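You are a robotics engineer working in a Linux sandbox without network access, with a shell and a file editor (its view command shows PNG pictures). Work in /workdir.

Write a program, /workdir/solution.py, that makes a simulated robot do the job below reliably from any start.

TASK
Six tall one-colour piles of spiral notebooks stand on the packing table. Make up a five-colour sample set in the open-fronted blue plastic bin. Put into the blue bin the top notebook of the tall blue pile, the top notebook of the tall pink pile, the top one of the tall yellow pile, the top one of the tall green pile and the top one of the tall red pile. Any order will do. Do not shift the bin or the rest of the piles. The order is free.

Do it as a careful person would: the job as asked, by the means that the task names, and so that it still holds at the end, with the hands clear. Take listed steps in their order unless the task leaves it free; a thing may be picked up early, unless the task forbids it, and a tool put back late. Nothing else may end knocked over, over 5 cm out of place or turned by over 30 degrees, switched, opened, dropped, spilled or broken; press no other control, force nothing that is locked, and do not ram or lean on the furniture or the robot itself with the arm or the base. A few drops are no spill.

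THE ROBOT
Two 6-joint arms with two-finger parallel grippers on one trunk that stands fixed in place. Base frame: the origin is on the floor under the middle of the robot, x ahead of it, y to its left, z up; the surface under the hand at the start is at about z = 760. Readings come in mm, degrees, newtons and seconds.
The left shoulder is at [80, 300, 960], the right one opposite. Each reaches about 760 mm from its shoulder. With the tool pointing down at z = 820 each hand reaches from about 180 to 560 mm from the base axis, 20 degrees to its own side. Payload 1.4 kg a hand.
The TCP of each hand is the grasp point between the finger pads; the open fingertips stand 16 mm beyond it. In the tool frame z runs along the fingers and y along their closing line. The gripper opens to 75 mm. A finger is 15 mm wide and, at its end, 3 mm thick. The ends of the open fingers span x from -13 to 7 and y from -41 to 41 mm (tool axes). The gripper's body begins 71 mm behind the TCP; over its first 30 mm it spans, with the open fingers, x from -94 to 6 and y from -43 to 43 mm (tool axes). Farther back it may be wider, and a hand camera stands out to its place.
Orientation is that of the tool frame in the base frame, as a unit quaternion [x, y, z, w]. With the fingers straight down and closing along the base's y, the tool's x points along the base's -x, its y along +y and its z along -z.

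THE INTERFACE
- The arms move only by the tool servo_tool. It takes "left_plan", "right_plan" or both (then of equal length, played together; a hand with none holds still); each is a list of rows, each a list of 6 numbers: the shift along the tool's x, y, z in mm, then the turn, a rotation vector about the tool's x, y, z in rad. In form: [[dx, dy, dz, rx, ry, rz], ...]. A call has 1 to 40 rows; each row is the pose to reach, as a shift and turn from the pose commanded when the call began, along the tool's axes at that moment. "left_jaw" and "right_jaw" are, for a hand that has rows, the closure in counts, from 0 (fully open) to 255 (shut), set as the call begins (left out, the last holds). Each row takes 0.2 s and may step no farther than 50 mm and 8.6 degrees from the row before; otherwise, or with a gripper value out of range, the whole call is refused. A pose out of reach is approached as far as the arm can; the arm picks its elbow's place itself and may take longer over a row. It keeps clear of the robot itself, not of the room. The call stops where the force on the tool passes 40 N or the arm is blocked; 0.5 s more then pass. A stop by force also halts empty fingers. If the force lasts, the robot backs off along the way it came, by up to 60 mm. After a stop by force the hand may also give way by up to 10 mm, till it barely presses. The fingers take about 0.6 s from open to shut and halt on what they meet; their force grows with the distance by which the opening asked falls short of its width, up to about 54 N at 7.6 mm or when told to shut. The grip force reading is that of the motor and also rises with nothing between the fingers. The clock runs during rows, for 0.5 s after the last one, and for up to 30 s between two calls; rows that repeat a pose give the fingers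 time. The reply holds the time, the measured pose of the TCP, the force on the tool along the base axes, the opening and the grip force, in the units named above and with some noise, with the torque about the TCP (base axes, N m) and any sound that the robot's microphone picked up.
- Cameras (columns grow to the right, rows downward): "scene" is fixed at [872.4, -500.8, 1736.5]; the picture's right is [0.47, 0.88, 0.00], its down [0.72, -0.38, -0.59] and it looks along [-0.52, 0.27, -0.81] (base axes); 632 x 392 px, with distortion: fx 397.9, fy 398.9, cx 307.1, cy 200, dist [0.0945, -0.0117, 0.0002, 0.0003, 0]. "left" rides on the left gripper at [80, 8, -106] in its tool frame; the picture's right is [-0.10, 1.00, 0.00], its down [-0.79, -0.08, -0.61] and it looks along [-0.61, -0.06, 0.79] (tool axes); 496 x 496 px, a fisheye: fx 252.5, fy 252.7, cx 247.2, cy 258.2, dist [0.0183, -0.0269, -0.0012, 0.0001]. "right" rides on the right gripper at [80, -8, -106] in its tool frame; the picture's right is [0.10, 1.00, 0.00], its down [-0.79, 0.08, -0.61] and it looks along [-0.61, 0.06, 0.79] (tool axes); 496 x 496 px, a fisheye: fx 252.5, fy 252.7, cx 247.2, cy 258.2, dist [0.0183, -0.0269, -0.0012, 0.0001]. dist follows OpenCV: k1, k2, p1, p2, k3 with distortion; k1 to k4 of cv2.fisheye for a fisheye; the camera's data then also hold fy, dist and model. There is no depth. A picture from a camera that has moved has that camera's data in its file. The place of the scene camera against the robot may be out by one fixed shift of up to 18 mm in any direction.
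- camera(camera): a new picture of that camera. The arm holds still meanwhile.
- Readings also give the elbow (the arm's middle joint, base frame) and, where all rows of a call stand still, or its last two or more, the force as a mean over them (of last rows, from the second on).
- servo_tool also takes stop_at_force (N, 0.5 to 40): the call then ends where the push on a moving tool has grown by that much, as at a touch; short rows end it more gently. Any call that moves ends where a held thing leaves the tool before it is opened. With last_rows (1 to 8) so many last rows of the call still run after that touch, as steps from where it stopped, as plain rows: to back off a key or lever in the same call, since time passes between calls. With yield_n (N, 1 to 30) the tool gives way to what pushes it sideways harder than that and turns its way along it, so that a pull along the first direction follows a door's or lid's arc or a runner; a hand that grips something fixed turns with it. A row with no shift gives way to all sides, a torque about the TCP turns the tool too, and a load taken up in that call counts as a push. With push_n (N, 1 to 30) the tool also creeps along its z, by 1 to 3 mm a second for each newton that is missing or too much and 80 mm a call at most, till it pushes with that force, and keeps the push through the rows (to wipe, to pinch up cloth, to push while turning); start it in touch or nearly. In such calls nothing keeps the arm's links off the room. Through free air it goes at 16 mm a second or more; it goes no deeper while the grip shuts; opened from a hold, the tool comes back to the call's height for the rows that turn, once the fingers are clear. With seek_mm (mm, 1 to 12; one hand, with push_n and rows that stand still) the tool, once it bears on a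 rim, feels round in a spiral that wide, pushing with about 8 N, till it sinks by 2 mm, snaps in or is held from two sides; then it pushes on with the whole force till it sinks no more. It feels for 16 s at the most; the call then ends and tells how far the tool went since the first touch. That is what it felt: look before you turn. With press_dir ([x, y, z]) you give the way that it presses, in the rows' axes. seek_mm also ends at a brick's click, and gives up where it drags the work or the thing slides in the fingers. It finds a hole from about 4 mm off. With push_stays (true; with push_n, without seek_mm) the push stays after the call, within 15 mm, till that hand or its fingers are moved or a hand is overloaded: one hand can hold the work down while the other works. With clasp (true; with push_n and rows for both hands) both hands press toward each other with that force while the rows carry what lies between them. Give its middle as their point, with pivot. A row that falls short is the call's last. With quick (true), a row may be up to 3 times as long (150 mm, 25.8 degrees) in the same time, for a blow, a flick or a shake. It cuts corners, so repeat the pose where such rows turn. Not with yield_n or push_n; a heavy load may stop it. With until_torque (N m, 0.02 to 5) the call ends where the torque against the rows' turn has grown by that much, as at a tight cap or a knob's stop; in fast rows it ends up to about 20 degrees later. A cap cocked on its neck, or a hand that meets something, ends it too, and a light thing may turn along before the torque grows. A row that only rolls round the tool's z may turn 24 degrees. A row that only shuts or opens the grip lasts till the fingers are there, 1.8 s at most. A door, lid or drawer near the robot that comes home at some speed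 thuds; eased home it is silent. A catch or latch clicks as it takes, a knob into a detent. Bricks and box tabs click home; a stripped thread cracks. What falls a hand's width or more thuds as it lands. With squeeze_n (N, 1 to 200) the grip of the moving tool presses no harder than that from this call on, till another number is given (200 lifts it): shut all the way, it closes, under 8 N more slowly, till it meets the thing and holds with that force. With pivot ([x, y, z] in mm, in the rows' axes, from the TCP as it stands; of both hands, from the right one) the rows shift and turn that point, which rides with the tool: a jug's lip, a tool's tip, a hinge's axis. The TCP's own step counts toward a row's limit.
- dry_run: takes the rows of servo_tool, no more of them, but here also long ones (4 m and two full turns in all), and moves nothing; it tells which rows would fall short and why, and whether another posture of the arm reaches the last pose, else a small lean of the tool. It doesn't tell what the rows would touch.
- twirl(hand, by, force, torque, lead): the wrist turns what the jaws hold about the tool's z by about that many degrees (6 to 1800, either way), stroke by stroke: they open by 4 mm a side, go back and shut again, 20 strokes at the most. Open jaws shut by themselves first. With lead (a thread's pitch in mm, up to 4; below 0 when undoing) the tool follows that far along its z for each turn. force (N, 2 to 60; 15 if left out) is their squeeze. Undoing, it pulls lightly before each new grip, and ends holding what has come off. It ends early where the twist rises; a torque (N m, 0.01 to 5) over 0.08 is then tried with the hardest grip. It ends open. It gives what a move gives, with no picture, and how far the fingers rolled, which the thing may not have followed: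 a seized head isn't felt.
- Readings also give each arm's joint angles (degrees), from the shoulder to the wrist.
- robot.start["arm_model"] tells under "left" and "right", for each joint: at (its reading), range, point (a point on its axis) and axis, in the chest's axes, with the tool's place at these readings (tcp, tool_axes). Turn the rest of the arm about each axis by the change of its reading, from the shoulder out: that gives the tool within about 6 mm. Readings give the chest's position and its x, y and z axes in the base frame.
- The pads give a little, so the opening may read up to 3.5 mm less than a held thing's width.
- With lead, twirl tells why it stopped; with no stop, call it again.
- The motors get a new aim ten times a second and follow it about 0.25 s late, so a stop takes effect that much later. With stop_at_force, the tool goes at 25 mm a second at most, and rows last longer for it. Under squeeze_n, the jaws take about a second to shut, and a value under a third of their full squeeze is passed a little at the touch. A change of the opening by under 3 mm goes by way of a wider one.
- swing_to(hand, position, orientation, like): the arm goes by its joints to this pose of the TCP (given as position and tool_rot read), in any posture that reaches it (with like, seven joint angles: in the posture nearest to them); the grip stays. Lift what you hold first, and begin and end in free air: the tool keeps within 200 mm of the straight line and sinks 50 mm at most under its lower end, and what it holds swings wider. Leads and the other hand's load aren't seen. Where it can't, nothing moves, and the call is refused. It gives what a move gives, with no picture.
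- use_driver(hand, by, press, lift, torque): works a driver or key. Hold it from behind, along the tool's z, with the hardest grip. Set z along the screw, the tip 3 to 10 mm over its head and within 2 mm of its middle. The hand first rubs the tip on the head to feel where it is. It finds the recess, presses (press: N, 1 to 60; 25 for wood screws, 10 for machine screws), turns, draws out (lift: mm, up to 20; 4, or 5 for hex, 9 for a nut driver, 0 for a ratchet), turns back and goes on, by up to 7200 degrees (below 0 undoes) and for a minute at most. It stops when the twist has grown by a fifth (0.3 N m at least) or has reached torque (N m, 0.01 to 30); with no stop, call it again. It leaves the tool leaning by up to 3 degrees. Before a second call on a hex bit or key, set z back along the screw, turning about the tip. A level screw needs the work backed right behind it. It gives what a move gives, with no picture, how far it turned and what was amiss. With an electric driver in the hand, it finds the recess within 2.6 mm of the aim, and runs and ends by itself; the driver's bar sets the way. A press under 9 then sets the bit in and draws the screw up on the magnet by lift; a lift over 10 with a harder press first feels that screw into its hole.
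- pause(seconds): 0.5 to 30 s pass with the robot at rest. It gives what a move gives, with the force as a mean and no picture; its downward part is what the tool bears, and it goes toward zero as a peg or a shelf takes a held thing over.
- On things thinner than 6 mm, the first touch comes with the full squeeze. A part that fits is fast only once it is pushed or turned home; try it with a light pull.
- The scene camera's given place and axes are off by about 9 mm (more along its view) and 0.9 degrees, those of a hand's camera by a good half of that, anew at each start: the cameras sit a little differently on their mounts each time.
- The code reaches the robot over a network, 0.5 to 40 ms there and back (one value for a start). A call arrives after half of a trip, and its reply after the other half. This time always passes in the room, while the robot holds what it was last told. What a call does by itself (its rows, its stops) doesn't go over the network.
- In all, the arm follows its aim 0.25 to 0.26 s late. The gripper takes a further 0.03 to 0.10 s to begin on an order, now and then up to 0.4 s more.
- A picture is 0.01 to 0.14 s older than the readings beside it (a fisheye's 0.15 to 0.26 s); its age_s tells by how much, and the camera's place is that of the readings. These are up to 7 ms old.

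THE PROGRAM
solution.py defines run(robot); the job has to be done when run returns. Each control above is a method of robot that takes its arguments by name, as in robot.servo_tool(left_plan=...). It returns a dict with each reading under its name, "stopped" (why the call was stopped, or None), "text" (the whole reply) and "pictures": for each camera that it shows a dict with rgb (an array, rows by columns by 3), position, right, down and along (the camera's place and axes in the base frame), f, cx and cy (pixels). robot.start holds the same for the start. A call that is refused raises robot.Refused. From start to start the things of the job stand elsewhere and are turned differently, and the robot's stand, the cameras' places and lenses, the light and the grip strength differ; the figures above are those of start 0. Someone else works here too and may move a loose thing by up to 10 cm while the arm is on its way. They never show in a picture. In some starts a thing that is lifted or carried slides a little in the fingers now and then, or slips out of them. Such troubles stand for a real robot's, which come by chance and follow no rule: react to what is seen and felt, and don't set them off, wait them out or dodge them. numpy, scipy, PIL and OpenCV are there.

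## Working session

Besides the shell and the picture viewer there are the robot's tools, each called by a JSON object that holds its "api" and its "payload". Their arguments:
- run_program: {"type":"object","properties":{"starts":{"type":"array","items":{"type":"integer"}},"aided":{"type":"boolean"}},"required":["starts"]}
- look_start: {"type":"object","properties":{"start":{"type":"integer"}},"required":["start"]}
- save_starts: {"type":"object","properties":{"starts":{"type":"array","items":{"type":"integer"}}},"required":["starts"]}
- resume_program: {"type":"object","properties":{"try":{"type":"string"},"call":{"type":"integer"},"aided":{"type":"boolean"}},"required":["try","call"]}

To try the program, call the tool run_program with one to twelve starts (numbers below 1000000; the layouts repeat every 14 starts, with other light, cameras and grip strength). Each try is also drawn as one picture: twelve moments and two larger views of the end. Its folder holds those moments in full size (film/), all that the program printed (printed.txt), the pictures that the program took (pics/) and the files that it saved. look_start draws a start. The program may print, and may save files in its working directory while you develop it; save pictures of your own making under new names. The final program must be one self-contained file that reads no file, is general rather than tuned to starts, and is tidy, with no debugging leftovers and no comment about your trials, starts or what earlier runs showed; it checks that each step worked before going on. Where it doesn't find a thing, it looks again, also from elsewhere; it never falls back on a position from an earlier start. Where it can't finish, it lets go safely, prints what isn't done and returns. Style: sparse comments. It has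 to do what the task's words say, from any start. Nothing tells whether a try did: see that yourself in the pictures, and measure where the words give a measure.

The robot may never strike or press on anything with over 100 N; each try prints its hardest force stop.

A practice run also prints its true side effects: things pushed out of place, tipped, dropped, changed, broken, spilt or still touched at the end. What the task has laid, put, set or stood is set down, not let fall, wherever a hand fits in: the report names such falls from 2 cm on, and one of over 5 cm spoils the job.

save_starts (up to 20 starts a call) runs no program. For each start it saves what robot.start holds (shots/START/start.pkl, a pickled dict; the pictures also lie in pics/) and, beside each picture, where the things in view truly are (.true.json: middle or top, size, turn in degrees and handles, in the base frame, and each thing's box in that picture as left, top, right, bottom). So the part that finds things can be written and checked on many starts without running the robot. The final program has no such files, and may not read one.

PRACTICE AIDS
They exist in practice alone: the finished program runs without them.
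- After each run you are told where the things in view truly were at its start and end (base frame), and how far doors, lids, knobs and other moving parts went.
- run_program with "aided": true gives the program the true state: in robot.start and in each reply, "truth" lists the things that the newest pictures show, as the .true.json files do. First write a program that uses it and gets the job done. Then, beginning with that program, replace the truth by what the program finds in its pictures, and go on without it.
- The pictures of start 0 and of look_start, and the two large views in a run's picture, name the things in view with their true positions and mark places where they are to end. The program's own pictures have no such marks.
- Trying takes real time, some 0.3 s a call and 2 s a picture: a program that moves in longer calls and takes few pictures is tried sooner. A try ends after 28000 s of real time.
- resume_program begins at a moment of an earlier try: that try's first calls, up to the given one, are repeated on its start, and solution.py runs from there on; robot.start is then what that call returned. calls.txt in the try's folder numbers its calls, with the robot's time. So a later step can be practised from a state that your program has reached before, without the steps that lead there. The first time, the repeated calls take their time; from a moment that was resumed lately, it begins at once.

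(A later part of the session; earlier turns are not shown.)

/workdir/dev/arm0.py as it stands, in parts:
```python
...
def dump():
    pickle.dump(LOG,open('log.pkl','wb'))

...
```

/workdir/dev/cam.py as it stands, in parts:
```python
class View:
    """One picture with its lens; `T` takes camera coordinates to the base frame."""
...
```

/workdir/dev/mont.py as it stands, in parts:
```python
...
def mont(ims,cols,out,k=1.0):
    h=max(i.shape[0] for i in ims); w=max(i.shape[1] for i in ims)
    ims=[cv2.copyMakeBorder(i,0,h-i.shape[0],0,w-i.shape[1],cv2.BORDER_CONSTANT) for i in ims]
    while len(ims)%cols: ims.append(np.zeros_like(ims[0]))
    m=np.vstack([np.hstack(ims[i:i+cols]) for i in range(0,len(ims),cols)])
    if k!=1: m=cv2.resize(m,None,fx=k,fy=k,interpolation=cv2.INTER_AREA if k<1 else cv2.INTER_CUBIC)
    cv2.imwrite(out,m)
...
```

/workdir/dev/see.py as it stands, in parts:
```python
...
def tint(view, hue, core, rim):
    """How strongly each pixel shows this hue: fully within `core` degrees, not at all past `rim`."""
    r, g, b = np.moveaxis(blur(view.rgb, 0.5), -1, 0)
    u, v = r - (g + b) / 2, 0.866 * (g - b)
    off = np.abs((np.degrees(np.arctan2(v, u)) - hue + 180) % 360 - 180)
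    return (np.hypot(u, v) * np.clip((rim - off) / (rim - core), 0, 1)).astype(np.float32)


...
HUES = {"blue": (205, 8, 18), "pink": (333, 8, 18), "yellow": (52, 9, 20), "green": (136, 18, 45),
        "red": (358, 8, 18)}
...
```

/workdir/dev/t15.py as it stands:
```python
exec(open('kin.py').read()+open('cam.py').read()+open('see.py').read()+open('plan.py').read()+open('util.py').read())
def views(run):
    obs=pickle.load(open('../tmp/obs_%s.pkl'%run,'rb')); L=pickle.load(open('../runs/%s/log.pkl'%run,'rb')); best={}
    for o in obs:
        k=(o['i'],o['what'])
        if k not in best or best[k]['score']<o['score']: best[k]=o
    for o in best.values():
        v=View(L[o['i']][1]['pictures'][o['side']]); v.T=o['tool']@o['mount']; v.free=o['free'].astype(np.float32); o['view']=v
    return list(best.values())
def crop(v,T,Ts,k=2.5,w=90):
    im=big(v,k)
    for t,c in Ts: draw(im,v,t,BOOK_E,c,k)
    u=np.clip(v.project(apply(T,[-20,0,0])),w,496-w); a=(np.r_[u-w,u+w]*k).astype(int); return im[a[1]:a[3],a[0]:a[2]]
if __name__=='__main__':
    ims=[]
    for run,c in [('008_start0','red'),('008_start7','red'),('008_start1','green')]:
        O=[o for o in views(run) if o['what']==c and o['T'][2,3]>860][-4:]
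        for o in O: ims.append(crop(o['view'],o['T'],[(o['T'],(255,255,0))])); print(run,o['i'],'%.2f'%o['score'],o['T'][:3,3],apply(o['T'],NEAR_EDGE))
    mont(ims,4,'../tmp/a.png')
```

View /workdir/tmp/a.png

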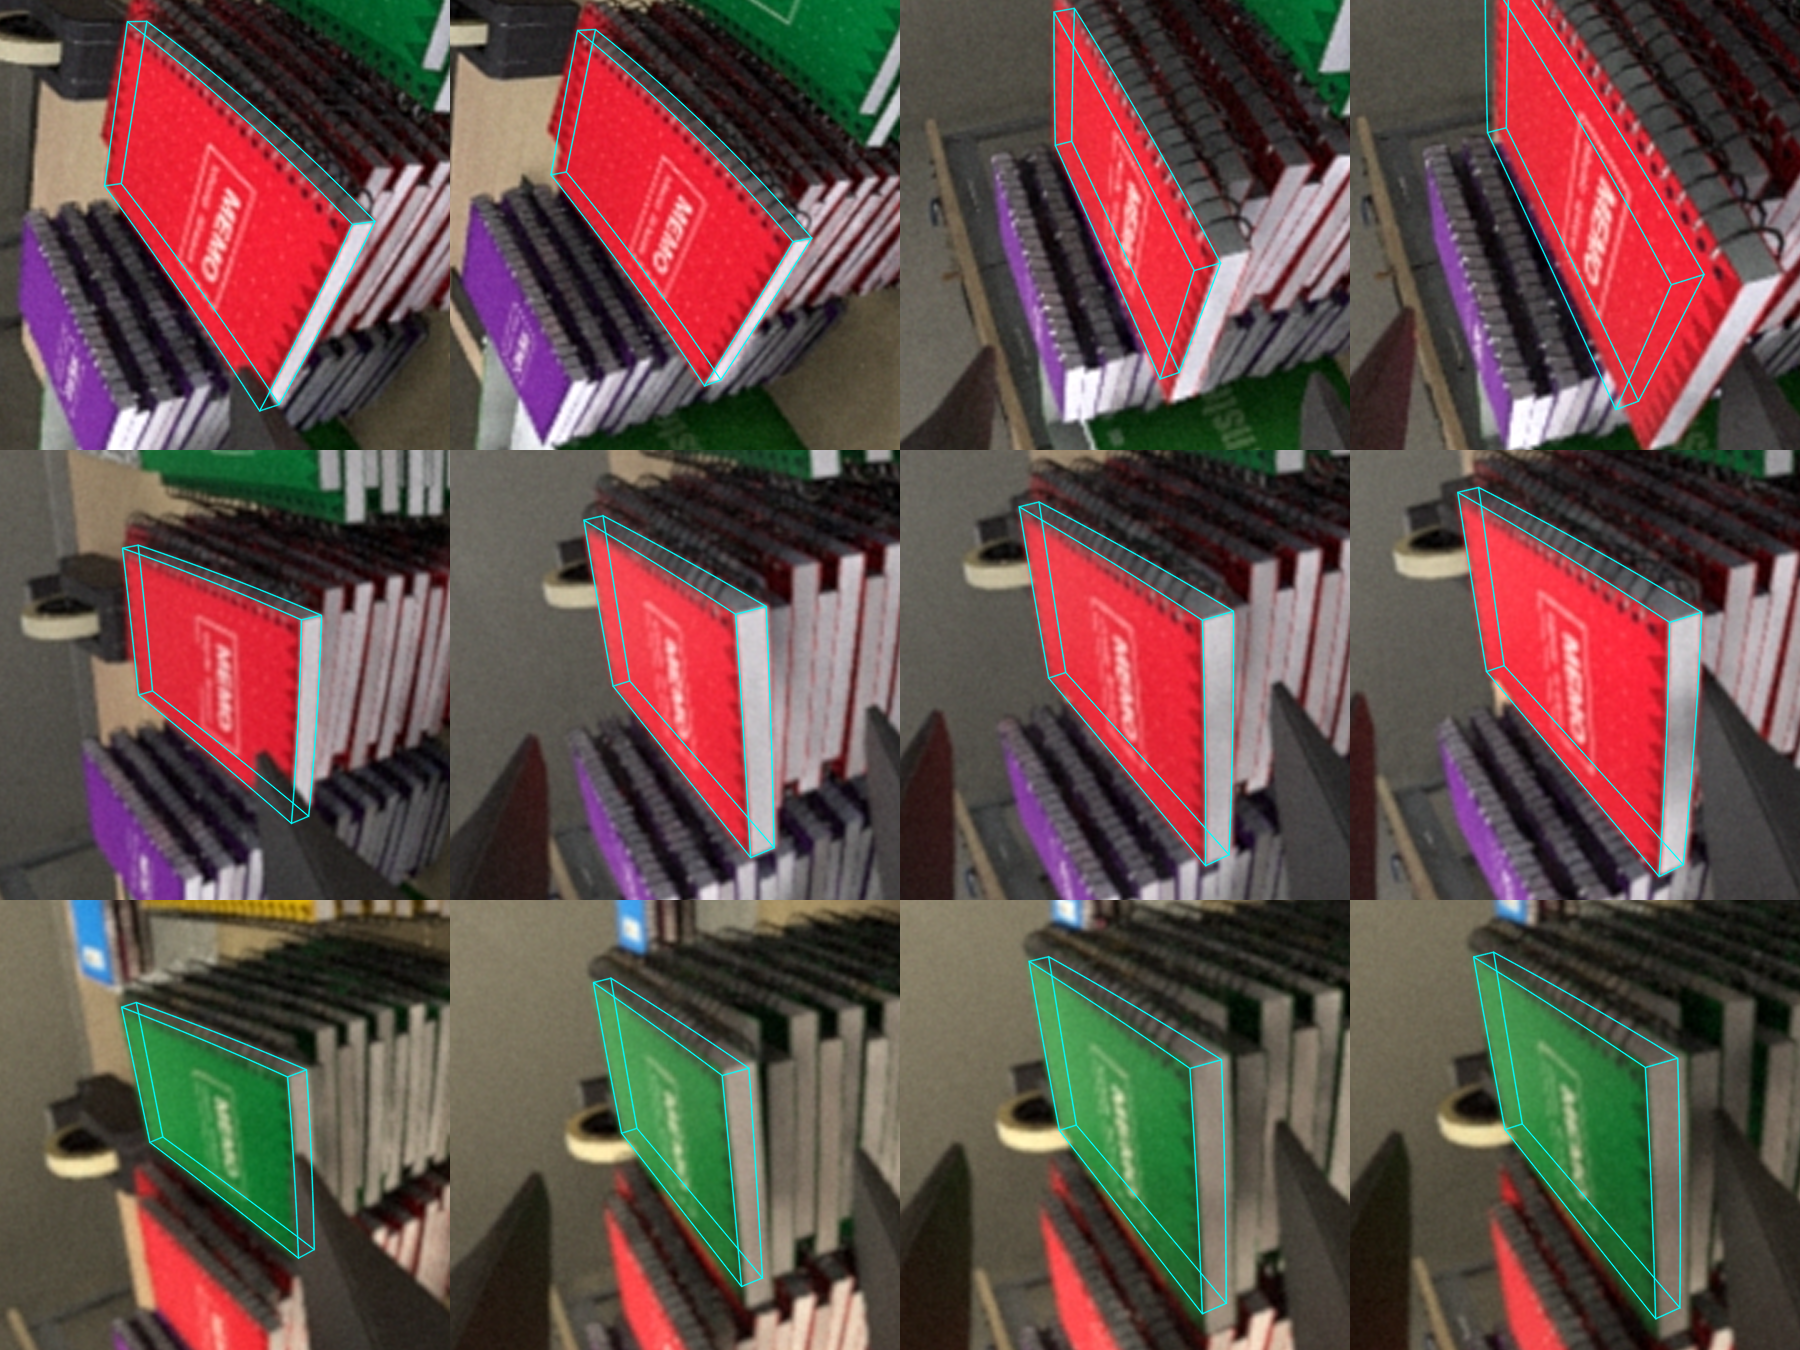

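```bash
cd /workdir/dev; cat > t16.py <<'E'
__name__='x'; exec(open('t15.py').read())
D=[]
for run in ['008_start0','008_start1','008_start7','007_start3']:
    V=views(run)
    for c in HUES:
        O=[o for o in V if o['what']==c and o['T'][2,3]>860 and (o['score']>0.5 or o['i']==162 and run=='008_start0')]
        O=[o for o in O if np.linalg.norm(o['T'][:3,3]-o['tool'][:3,3])<190][-4:]
        if run=='008_start0' and c=='red': O=O[1:]
        if O: D.append((run,c,[(o['view'],o['T'],o['tool']) for o in O]))
pickle.dump([(r,c,[(v.__dict__,T,t) for v,T,t in O]) for r,c,O in D],open('../tmp/picks.pkl','wb')); print([(r,c,len(O)) for r,c,O in D])
ims=[]
for r,c,O in D:
    if (r,c) in [('008_start0','red'),('008_start1','green'),('008_start0','yellow'),('008_start0','green')]:
        for v,T,_ in O[1:3]:
            t=tint(v,*HUES[c]); w=View.__new__(View); w.__dict__=dict(v.__dict__); w.rgb=np.dstack([np.clip(t*1.3,0,255).astype(np.uint8)]*3); ims.append(crop(w,O[0][1],[(O[0][1],(255,255,0))]))
mont(ims,4,'../tmp/a.png')
E
python3 t16.py
```

```text
[('008_start0', 'blue', 4), ('008_start0', 'pink', 4), ('008_start0', 'yellow', 4), ('008_start0', 'green', 4), ('008_start0', 'red', 3), ('008_start1', 'blue', 4), ('008_start1', 'pink', 4), ('008_start1', 'yellow', 4), ('008_start1', 'green', 4), ('008_start1', 'red', 4), ('008_start7', 'blue', 4), ('008_start7', 'pink', 4), ('008_start7', 'yellow', 4), ('008_start7', 'green', 4), ('008_start7', 'red', 4), ('007_start3', 'blue', 4), ('007_start3', 'pink', 4), ('007_start3', 'yellow', 4), ('007_start3', 'green', 4), ('007_start3', 'red', 4)]
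```

View /workdir/tmp/a.png

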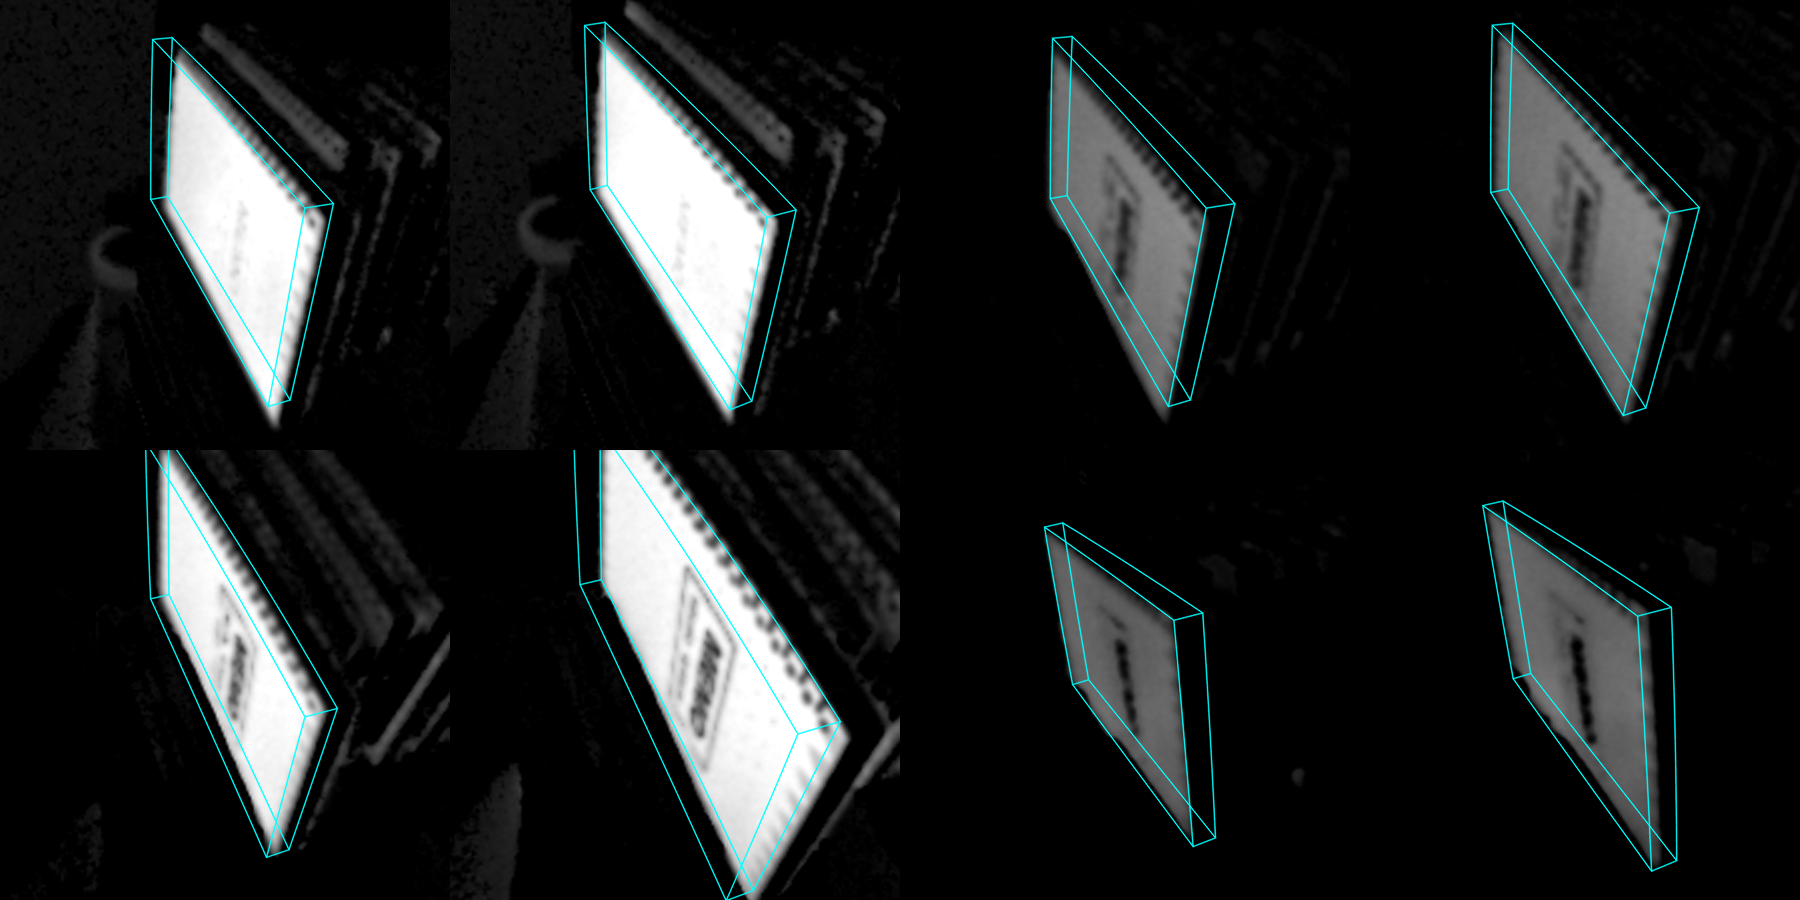

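```bash
cd /workdir/dev && wc -l *.py && cat kin.py cam.py
```

```text
   72 arm.py
   54 arm0.py
   51 cam.py
   33 dbg.py
   32 e1.py
   66 e2.py
  174 job.py
  131 kin.py
   10 mont.py
    8 old_tool_axes.py
  197 plan.py
   36 replay.py
  319 see.py
    8 show.py
   33 t1.py
   24 t10.py
   24 t11.py
    5 t12.py
   18 t13.py
   36 t14.py
   19 t15.py
   16 t16.py
   14 t2.py
    7 t3.py
   23 t4.py
   32 t5.py
   18 t6.py
   15 t7.py
   54 t8.py
   13 t9.py
   28 util.py
 1570 total
"""Pinches the top notebook of five piles by its overhanging end and lays each one into the blue bin."""
from collections import namedtuple
from itertools import product

import cv2
import numpy as np
from scipy.spatial.transform import Rotation as Rot

AHEAD, LEFT, UP = np.eye(3)


def unit(v):
    return np.asarray(v, float) / np.linalg.norm(v)


def turn(axis, deg):
    return cv2.Rodrigues(unit(axis) * np.radians(deg))[0]


def cross(a, b):
    return np.array([a[1] * b[2] - a[2] * b[1], a[2] * b[0] - a[0] * b[2], a[0] * b[1] - a[1] * b[0]])


def pose(R, p):
    T = np.eye(4)
    T[:3, :3], T[:3, 3] = R, p
    return T


def shift(x=0.0, y=0.0, z=0.0):
    return pose(np.eye(3), [x, y, z])


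def spin(axis, deg, about=(0.0, 0.0, 0.0)):
    R = turn(axis, deg)
    return pose(R, about - R @ about)


def inv(T):
    return pose(T[:3, :3].T, -T[:3, :3].T @ T[:3, 3])


def apply(T, pts):
    return np.asarray(pts, float) @ T[:3, :3].T + T[:3, 3]


def six(T):
    return np.r_[T[:3, 3], Rot.from_matrix(T[:3, :3]).as_rotvec()]


def from_six(v):
    return pose(cv2.Rodrigues(np.array(v[3:], float))[0], v[:3])


def gap(A, B):
    d = six(inv(A) @ B)
    return np.linalg.norm(d[:3]), np.degrees(np.linalg.norm(d[3:]))


def between(A, B, share):
    return A @ from_six(six(inv(A) @ B) * share)


def heading_of(T):
    return np.degrees(np.arctan2(T[1, 0], T[0, 0]))


def levelled(T):
    return pose(turn(UP, heading_of(T)), T[:3, 3])


class Kinematics:
    """Joints: yaw, upper arm from the vertical, elbow, wrist pitch, wrist side, roll (degrees)."""
    UPPER, FORE, LINK, CRANK = 264.0, 252.2, 74.0, 13.8
    WRIST = np.array([-44.0, 0.0, -166.3])
    LOW = np.array([-140.0, -88, 2, -88, -88, -118])
    HIGH = np.array([140.0, 118, 175, 88, 88, 118])

    def __init__(self, side):
        self.foot = np.array([60.0, 300.0 if side == "left" else -300.0, 960.0])

    def frames(self, q):
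        yaw = turn(UP, q[0])
        out, normal = yaw[:, 0], yaw[:, 1]

        def along(deg):
            return out * np.sin(np.radians(deg)) + UP * np.cos(np.radians(deg))

        shoulder = self.foot + 20 * out
        elbow = shoulder + self.UPPER * along(q[1])
        pitch = elbow + self.FORE * along(q[1] + q[2] - self.CRANK)
        link = along(q[1] + q[2] + q[3])
        wrist = pitch + self.LINK * link
        across = cross(normal, link)
        R = turn(across, q[4]) @ np.array([across, normal, link]).T @ turn(UP, q[5])
        return shoulder, elbow, pitch, wrist, across, pose(R, wrist - R @ self.WRIST)

    def forward(self, q):
        return self.frames(q)[-1]

    def inverse(self, T):
        R = T[:3, :3]
        w = apply(T, self.WRIST) - self.foot
        yaw = np.arctan2(w[1], w[0])
        out = np.array([np.cos(yaw), np.sin(yaw), 0.0])
        normal = cross(UP, out)
        total = np.arctan2(R[:, 2] @ out, R[2, 2]) % (2 * np.pi)
        link = out * np.sin(total) + UP * np.cos(total)
        side = -np.degrees(np.arcsin(np.clip(R[:, 2] @ normal, -1, 1)))
        across = cross(normal, link)
        roll = np.degrees(np.arctan2(-across @ R[:, 1], across @ R[:, 0]))
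        d = w - 20 * out - self.LINK * link
        r = np.linalg.norm(d)
        c = (r * r - self.UPPER ** 2 - self.FORE ** 2) / (2 * self.UPPER * self.FORE)
        if abs(c) > 1:
            return None
        bend = np.arccos(c)
        upper = np.arctan2(d @ out, d[2]) - np.arctan2(self.FORE * np.sin(bend), self.UPPER + self.FORE * c)
        upper, elbow = np.degrees(upper), np.degrees(bend) + self.CRANK
        return np.array([np.degrees(yaw), upper, elbow, np.degrees(total) - upper - elbow, side, roll])

    def margin(self, T):
        """Degrees left to the nearest joint limit or to the stretched elbow."""
        q = self.inverse(T)
        if q is None:
            return -90.0
        return min((q - self.LOW).min(), (self.HIGH - q).min(), q[2] - self.CRANK - 15)


def reading(reply, side):
    return pose(Rot.from_quat(reply[side + "_tool_rot"]).as_matrix(), reply[side + "_position"])


class View:
    """One picture with its lens; `T` takes camera coordinates to the base frame."""

    def __init__(self, pic):
        self.rgb = np.ascontiguousarray(pic["rgb"])
        u, _, vt = np.linalg.svd(np.c_[pic["right"], pic["down"], pic["along"]])
        self.T = pose(u @ vt, pic["position"])
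        self.f = np.array([pic["f"], pic.get("fy", pic["f"])])
        self.c = np.array([pic["cx"], pic["cy"]])
        self.dist = np.array(pic.get("dist", np.zeros(5)), float)
        self.fisheye = pic.get("model") == "fisheye"
        self.free = np.ones(self.rgb.shape[:2], np.float32)
        self.K = np.array([[self.f[0], 0, self.c[0]], [0, self.f[1], self.c[1]], [0, 0, 1]])

    def pixels(self, p):
        """Pixels of points given in camera coordinates."""
        x, y, z = p[..., 0], p[..., 1], p[..., 2]
        k = self.dist
        if self.fisheye:
            r = np.maximum(np.hypot(x, y), 1e-9)
            t = np.arctan2(r, z)
            t2 = np.minimum(t * t, 2.0)
            s = t * (1 + t2 * (k[0] + t2 * (k[1] + t2 * (k[2] + t2 * k[3])))) / r
            return np.stack([x * s, y * s], -1) * self.f + self.c
        x, y = x / np.maximum(z, 1e-3), y / np.maximum(z, 1e-3)
        r2 = np.minimum(x * x + y * y, 2.0)
        s = 1 + r2 * (k[0] + r2 * (k[1] + r2 * k[4]))
        return np.stack([x * s + 2 * k[2] * x * y + k[3] * (r2 + 2 * x * x),
                         y * s + k[2] * (r2 + 2 * y * y) + 2 * k[3] * x * y], -1) * self.f + self.c

    def project(self, pts):
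        return self.pixels(apply(inv(self.T), pts))

    def rays(self, uv):
        """Unit rays through pixels, in camera coordinates."""
        uv = np.asarray(uv, float).reshape(-1, 2)
        if self.fisheye:
            d = (uv - self.c) / self.f
            r = np.maximum(np.linalg.norm(d, axis=1), 1e-9)
            t = np.linspace(0, 1.4, 300)
            k = self.dist
            t = np.interp(r, t * (1 + k[0] * t ** 2 + k[1] * t ** 4 + k[2] * t ** 6 + k[3] * t ** 8), t)
            return np.c_[d * (np.sin(t) / r)[:, None], np.cos(t)]
        d = np.c_[cv2.undistortPoints(uv[:, None], self.K, self.dist)[:, 0], np.ones(len(uv))]
        return d / np.linalg.norm(d, axis=1)[:, None]

    def on_level(self, uv, z):
        d = self.rays(uv) @ self.T[:3, :3].T
        return self.T[:3, 3] + d * ((z - self.T[2, 3]) / np.minimum(d[:, 2], -1e-3))[:, None]
```

```bash
cd /workdir/dev && cat see.py
```

```text
def sample(image, uv):
    flat = uv.reshape(-1, uv.shape[-2], 2).astype(np.float32)
    return cv2.remap(image, flat, None, cv2.INTER_LINEAR).reshape(uv.shape[:-1] + image.shape[2:])


def blur(image, sigma):
    return cv2.GaussianBlur(image.astype(np.float32), (0, 0), sigma)


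def gradients(image):
    return cv2.Sobel(image, -1, 1, 0) / 8, cv2.Sobel(image, -1, 0, 1) / 8


def tint(view, hue, core, rim):
    """How strongly each pixel shows this hue: fully within `core` degrees, not at all past `rim`."""
    r, g, b = np.moveaxis(blur(view.rgb, 0.5), -1, 0)
    u, v = r - (g + b) / 2, 0.866 * (g - b)
    off = np.abs((np.degrees(np.arctan2(v, u)) - hue + 180) % 360 - 180)
    return (np.hypot(u, v) * np.clip((rim - off) / (rim - core), 0, 1)).astype(np.float32)


def along_lines(lines, spacing):
    points, directions = [], []
    for a, b in np.array(lines, float):
        n = max(2, int(np.linalg.norm(b - a) / spacing))
        points.append(a + (b - a) * ((np.arange(n) + 0.5) / n)[:, None])
        directions.append(np.tile(unit(b - a), (n, 1)))
    return np.vstack(points), np.vstack(directions)


def with_normals(view, T, points, directions):
    """Pixels and image normals of edge points; T takes them to camera coordinates."""
    uv = view.pixels(apply(T, points))
    t = view.pixels(apply(T, points + directions)) - uv
    return uv, t[:, ::-1] * [1, -1] / np.maximum(np.linalg.norm(t, axis=1, keepdims=True), 1e-9)


def flow(view, T, points):
    """Pixel motion of points for each mm and degree that their frame T moves."""
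    base = view.pixels(apply(T, points))
    steps = np.diag([1, 1, 1] + [np.radians(1)] * 3) * 0.1
    return np.stack([(view.pixels(apply(T @ from_six(s), points)) - base) * 10 for s in steps], -1)


def moved(T, step):
    return T @ from_six(np.r_[step[:3], np.radians(step[3:])])


def offset(A, B):
    d = six(inv(A) @ B)
    return np.r_[d[:3], np.degrees(d[3:])]


def solve_step(J, residual, weight, drift, spread):
    """One Gauss-Newton step with a prior; `drift` is how far the pose has left the prior."""
    stiff = 1 / np.square(spread)
    H = (J.T * weight) @ J + np.diag(stiff)
    return np.linalg.solve(H, (J.T * weight) @ residual - stiff * drift)


def nearest_edge(response, uv, normals, reach):
    """Signed distance to the best edge along each normal, and its strength."""
    o = np.arange(-reach, reach + 0.01, 0.25)
    r = response(uv[:, None] + o[:, None] * normals[:, None], normals[:, None])
    j = (r * np.exp(-0.5 * (o / reach) ** 2)).argmax(1)
    return o[j], r[np.arange(len(j)), j] * (np.abs(o[j]) < reach)


class HandCamera:
    """Keeps the camera's true place on the gripper, found from the outline of the open fingers."""
    OUTER = [(4.7, 40.3, 16), (5.3, 44.6, -11.2), (6.3, 59.9, -51)]
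    PAD_NEAR = [(4.3, 37.5, 16), (5.9, 40.6, -56)]
    PAD_FAR = [(-10.1, 37.4, 10.5), (-49.4, 39.8, -34.2)]

    def __init__(self, picture, tool):
        self.given = inv(tool) @ View(picture).T
        self.mount = self.given
        self.edges = []
        lines = np.array([self.OUTER[:2], self.OUTER[1:], self.PAD_NEAR, self.PAD_FAR])
        self.points, self.directions = along_lines(np.r_[lines, lines * [1, -1, 1]], 3.0)

    def response(self, uv, n):
        each = [np.linalg.norm(sample(gx, uv) * n[..., :1] + sample(gy, uv) * n[..., 1:], axis=-1)
                for gx, gy in self.edges]
        return np.mean(np.sqrt(np.minimum(each, 1.0)), 0) ** 2

    def calibrate(self, view):
        self.edges.append(gradients(blur(np.sqrt(view.rgb + 8.0), 1.0)))
        T0 = inv(self.given)
        _, n = with_normals(view, T0, self.points, self.directions)
        grid = np.mgrid[-10.5:11:1.5, -10.5:11:1.5, -22:23:2.0].reshape(3, -1).T
        uv = view.pixels(apply(T0, self.points) + grid[:, None])
        T = shift(*grid[np.sqrt(self.response(uv, n[None])).mean(1).argmax()]) @ T0
        for reach in (4, 3, 2, 2, 2, 2):
            uv, n = with_normals(view, T, self.points, self.directions)
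            miss, strength = nearest_edge(self.response, uv, n, reach)
            weight = np.minimum(strength / 0.3, 1) ** 2 / (1 + (miss / 0.8) ** 2)
            J = np.einsum("ni,nij->nj", n, flow(view, T, self.points))
            T = moved(T, solve_step(J, miss, weight, offset(T0, T), [8, 8, 8, 0.3, 0.3, 0.3]))
        self.mount = inv(T)

    def view(self, picture, tool, opening):
        view = View(picture)
        if opening > 74 and len(self.edges) < 5:
            self.calibrate(view)
        view.T = tool @ self.mount
        y, seen = opening / 2, inv(self.mount)
        finger = np.array([(5, y - 1, 17), (5, y + 4, 17), (-10, y - 1, 12), (-65, y, -55), (7, y + 28, -58),
                           (7, y, -64), (-20, y + 28, -101)])
        body = np.array([(7, s * 62, z) for s in (-1, 1) for z in (-62, -85, -125)] + [(7, 0, -62), (0, 0, -150)])
        hidden = np.zeros(view.rgb.shape[:2], np.uint8)
        for part in (finger, finger * [1, -1, 1], body):
            cv2.fillConvexPoly(hidden, cv2.convexHull(view.pixels(apply(seen, part)).astype(np.int32)), 1)
        rows, columns = np.indices(hidden.shape)
        hidden[np.hypot(columns - view.c[0], rows - view.c[1]) > 1.07 * view.f[0]] = 1
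        view.free = 1.0 - cv2.dilate(hidden, np.ones((5, 5), np.uint8)).astype(np.float32)
        return view


# A notebook's frame: x from the label end to the far end, y away from the spiral, origin on the cover.
BOOK_LOW, BOOK_HIGH = np.array([-62.5, -35.0, -8.0]), np.array([62.5, 41.0, 0.0])
LENGTH, THICK = 125.0, 8.0
HUES = {"blue": (205, 8, 18), "pink": (333, 8, 18), "yellow": (52, 9, 20), "green": (136, 18, 45),
        "red": (358, 8, 18)}


def cover_print(colour):
    """Colour strength of a cover at 4 px a mm; rows run along y and columns along x."""
    art = np.ones((304, 500), np.float32)
    ink = 0.7 if colour == "yellow" else 0.2

    def px(x, y):
        return int(round(4 * (x + 62.5))), int(round(4 * (y + 35)))

    for y in np.arange(-35, 40, 7.6):
        for end in (-1, 1):
            tooth = [px(62.5 * end, y), px(54.5 * end, y + 3.8), px(62.5 * end, y + 7.6)]
            cv2.fillConvexPoly(art, np.array(tooth), 0.72)
    for x in np.arange(-56.5, 58, 6.27):
        cv2.circle(art, px(x, -30.7), 5, 0.05, -1)
        cv2.line(art, px(x, -30.7), px(x + 1, -35), 0.15, 4)
    cv2.rectangle(art, px(-26, -18), px(0, 31), ink, 3)
    for low, high, density in ((px(-21.8, -11), px(-13.2, 23.5), 0.5), (px(-7.6, -13), px(-4.6, 25.5), 0.3)):
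        cv2.rectangle(art, low, high, 1 - density * (1 - ink), -1)
    return blur(art, 1.5)


def fit_notebook(view, colour, guess, spread, scales=(3.0, 2.0, 1.2, 0.8)):
    """Aligns a drawn notebook with the picture; gives its pose and how well the two agree (0 to 1)."""
    art, camera = cover_print(colour), inv(view.T)
    corners = np.array([(x, y, 0) for x in (-62.5, 0, 62.5) for y in (-35, 41)])
    uv = view.project(apply(guess, corners))
    zoom = min(1.0, np.ptp(uv, axis=0).max() / 110)
    low = np.maximum(uv.min(0) - 26 * zoom, 0).astype(int)
    high = np.minimum(uv.max(0) + 26 * zoom, view.rgb.shape[1::-1]).astype(int)
    if (high - low).min() < 16 or np.ptp(uv, axis=0).max() > 330:
        return guess, 0.0
    window = np.s_[low[1]:high[1], low[0]:high[0]]
    seen, free = tint(view, *HUES[colour])[window], view.free[window]
    fine = np.stack(np.meshgrid(*[np.arange(a, b, 0.5) - 0.25 for a, b in zip(low, high)]), -1)
    rays = view.rays(fine).reshape(fine.shape[:2] + (3,)).astype(np.float32)

    def halve(image):
        return cv2.resize(image.astype(np.float32), seen.shape[::-1], interpolation=cv2.INTER_AREA)

    def draw(T):
        eye = inv(camera @ T).astype(np.float32)
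        d = rays @ eye[:3, :3].T + 1e-9
        a, b = (BOOK_LOW - eye[:3, 3]).astype(np.float32) / d, (BOOK_HIGH - eye[:3, 3]).astype(np.float32) / d
        enter, leave = np.minimum(a, b).max(-1), np.maximum(a, b).min(-1)
        hit = (enter < leave) & (enter > 0)
        spot = np.clip(eye[:3, 3] + d * np.where(hit, enter, np.abs(b[..., 2]))[..., None], BOOK_LOW, BOOK_HIGH)
        cover = hit & (spot[..., 2] > -0.01)
        shade = cover * sample(art, np.clip(4 * (spot[..., :2] - BOOK_LOW[:2]) - 0.5, 0, [499, 303]))
        return halve(shade), halve(hit), halve(spot)

    T, score = guess, 0.0
    for scale in scales:
        sigma = max(0.7, scale * zoom)
        target = blur(seen, np.sqrt(sigma ** 2 - 0.4))
        for _ in range(4):
            shade, solid, spot = draw(T)
            distance = cv2.distanceTransform((solid < 0.5).astype(np.uint8), cv2.DIST_L2, 3)
            use = (distance < 1 + sigma) & (free > 0.5)
            if (use & (shade > 0.5)).sum() < 150:
                return T, 0.0
            outside = (distance > 1.5 * sigma) * free
            behind = blur(seen * outside, 2 * sigma) / np.maximum(blur(outside, 2 * sigma), 1e-3)
            behind = np.minimum(behind, np.median(seen[shade > 0.5])) * (1 - solid)
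            light = [blur(shade * k, sigma) for k in (1, spot[..., 0] / 60, spot[..., 1] / 40)]
            light.append(blur(solid, sigma))
            A, rest = np.stack([k[use] for k in light], 1), (target - blur(behind, sigma))[use]
            gain = np.linalg.solve(A.T @ A + np.diag([1e-3, 1, 1, 0.02 * len(A)]), A.T @ rest)
            if gain[0] < 12:
                return T, 0.0
            model = sum(g * k for g, k in zip(gain, light)) + blur(behind, sigma)
            error = (target - model)[use] / gain[0]
            slope = np.stack([g[use] for g in gradients(model.astype(np.float32))], 1) / gain[0]
            J = -np.einsum("ni,nij->nj", slope, flow(view, camera @ T, spot[use]))
            weight = 1 / (1 + (error / (0.35 if scale > 1.5 else 0.15)) ** 2) / (0.3 * sigma) ** 2
            T = moved(T, 1.3 * solve_step(J, error, weight, offset(guess, T), spread))
        detail = [(k - blur(k, 4 * sigma))[use] for k in (target, model)]
        score = np.corrcoef(*detail)[0, 1] * min(1.0, 1.3 * (solid * free).sum() / solid.sum())
    return T, float(score)


def notebook_places(view, colour, centre, radius, heights, headings, count):
    """The likeliest level poses of a cover, from the picture laid flat at each height."""
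    step, size = 2.5, int(2 * (radius + 85) / 2.5)
    art = np.pad(cv2.resize(cover_print(colour), (50, 30), interpolation=cv2.INTER_AREA), 3)
    art = blur(art, 0.8)
    seen = tint(view, *HUES[colour]) * view.free
    grid = (np.indices((size, size))[::-1].transpose(1, 2, 0) - (size - 1) / 2) * step
    found = []
    for heading in headings:
        for z in heights:
            T = pose(turn(UP, heading), [centre[0], centre[1], z])
            flat = blur(sample(seen, view.project(apply(T, np.dstack([grid, 0 * grid[..., 0]])))), 0.8)
            match = cv2.matchTemplate(flat, art, cv2.TM_CCOEFF_NORMED)
            match *= np.clip(cv2.matchTemplate(flat, art, cv2.TM_CCORR) / art.sum() / 70, 0, 1)
            peaks = (match == cv2.dilate(match, np.ones((9, 9), np.uint8))) & (match > 0.3)
            for row, column in np.argwhere(peaks):
                x, y = grid[row, column] + (np.array(art.shape[::-1]) - 1) / 2 * step
                found.append((match[row, column], T @ shift(x, y - 3, 0)))
    best = []
    for score, T in sorted(found, key=lambda f: -f[0]):
        if all(gap(T, other)[0] > 14 or gap(T, other)[1] > 25 for _, other in best):
            best.append((score, T))
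            if len(best) == count:
                break
    return best


# The bin's frame: x from the open front to the back wall, origin under the middle of its floor.
BIN_LONG, BIN_WIDE, BIN_TALL, BIN_LIP, BIN_FLOOR = 116.5, 73.5, 125.0, 65.0, 4.0
BIN_HUE = (224, 9, 17)


def bin_walls():
    a, b, h = BIN_LONG, BIN_WIDE, BIN_TALL
    walls = [[(-a, s * b, 0), (a, s * b, 0), (a, s * b, h), (-a, s * b, h)] for s in (-1, 1)]
    walls += [[(x, -b, 0), (x, b, 0), (x, b, z), (x, -b, z)] for x, z in ((a, h), (-a, BIN_LIP))]
    return np.array(walls + [[(-a, -b, 0), (a, -b, 0), (a, b, 0), (-a, b, 0)]], float)


def bin_outline(view, T):
    walls = bin_walls()
    t = np.linspace(0, 1, 8, endpoint=False)[:, None]
    rims = walls[:, :, None] + (np.roll(walls, -1, 1) - walls)[:, :, None] * t
    mask = np.zeros(view.rgb.shape[:2], np.uint8)
    for rim in view.project(apply(T, rims.reshape(len(walls), -1, 3))):
        cv2.fillPoly(mask, [np.round(np.clip(rim, -2000, 2000) * 8).astype(np.int32)], 1, shift=3)
    return mask.astype(np.float32)


def bin_blue(view):
    bright = blur(view.rgb, 0.5).max(-1)
    return np.clip((tint(view, *BIN_HUE) / (bright + 25) - 0.07) / 0.18, 0, 1).astype(np.float32)


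def bin_agreement(view, blue, T):
    """Share of the drawn bin that is blue, less the share of its surround that is blue too."""
    mask = bin_outline(view, T)
    if (mask * view.free).sum() < 400:
        return 0.0
    width = 2 * int(np.sqrt(mask.sum()) / 14) + 3
    ring = (cv2.dilate(mask, np.ones((width, width), np.uint8)) - mask) * view.free
    mask *= view.free
    return float((blue * mask).sum() / mask.sum() - (blue * ring).sum() / max(ring.sum(), 1))


def fit_bin(view, blue, guess, spread, reaches=(24, 18, 12, 8, 5, 4, 3, 3)):
    """Draws the bin's outline onto the blue in the picture; gives its pose and the share of outline met."""
    walls = bin_walls()[:4]
    points, directions = along_lines([(w[i - 1], w[i]) for w in walls for i in range(4)], 5.0)
    points[:, 2] -= BIN_TALL / 2
    gx, gy = gradients(blur(blue, 1.0))
    clear = cv2.erode(view.free, np.ones((5, 5), np.uint8), borderValue=0)
    up, camera = shift(0, 0, BIN_TALL / 2), inv(view.T)
    T, met = guess @ up, 0.0

    def response(uv, n):
        return -(sample(gx, uv) * n[..., 0] + sample(gy, uv) * n[..., 1]) * sample(clear, uv)

    for reach in reaches:
        mask = bin_outline(view, T @ inv(up))
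        uv, n = with_normals(view, camera @ T, points, directions)
        outward = sample(mask, uv - 2.5 * n) - sample(mask, uv + 2.5 * n)
        use = (np.abs(outward) > 0.8) & (sample(clear, uv) > 0.99)
        if use.sum() < 20:
            return guess, 0.0
        n = n[use] * np.sign(outward[use])[:, None]
        miss, strength = nearest_edge(response, uv[use], n, reach)
        weight = np.clip(strength / 0.15, 0, 1) / (1 + (miss / max(1.0, reach / 2.5)) ** 2) / max(2.0, reach / 2) ** 2
        J = np.einsum("ni,nij->nj", n, flow(view, camera @ T, points[use]))
        T = moved(T, solve_step(J, miss, weight, offset(guess @ up, T), spread))
        met = np.mean((strength > 0.06) & (np.abs(miss) < 2))
    return T @ inv(up), float(met)


def find_bin(view, level, spread):
    """Looks for the bin all over a picture, standing at about this height."""
    blue = bin_blue(view)
    solid = cv2.morphologyEx((blue * view.free > 0.5).astype(np.uint8), cv2.MORPH_OPEN, np.ones((3, 3), np.uint8))
    _, _, stats, middles = cv2.connectedComponentsWithStats(cv2.dilate(solid, np.ones((7, 7), np.uint8)))
    best = None, 0.0
    for i in 1 + np.argsort(-stats[1:, cv2.CC_STAT_AREA])[:2]:
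        x, y, _ = view.on_level(middles[i], level + BIN_TALL / 2)[0]
        if stats[i, cv2.CC_STAT_AREA] < 800 or np.hypot(x, y) > 900:
            continue
        for heading in range(0, 360, 30):
            T, _ = fit_bin(view, blue, pose(turn(UP, heading), [x, y, level]), spread)
            T, met = fit_bin(view, blue, pose(turn(UP, heading_of(T)), [T[0, 3], T[1, 3], level]), spread, (8, 5, 3, 3))
            score = met * bin_agreement(view, blue, T)
            if score > best[1]:
                best = T, score
    return best
```

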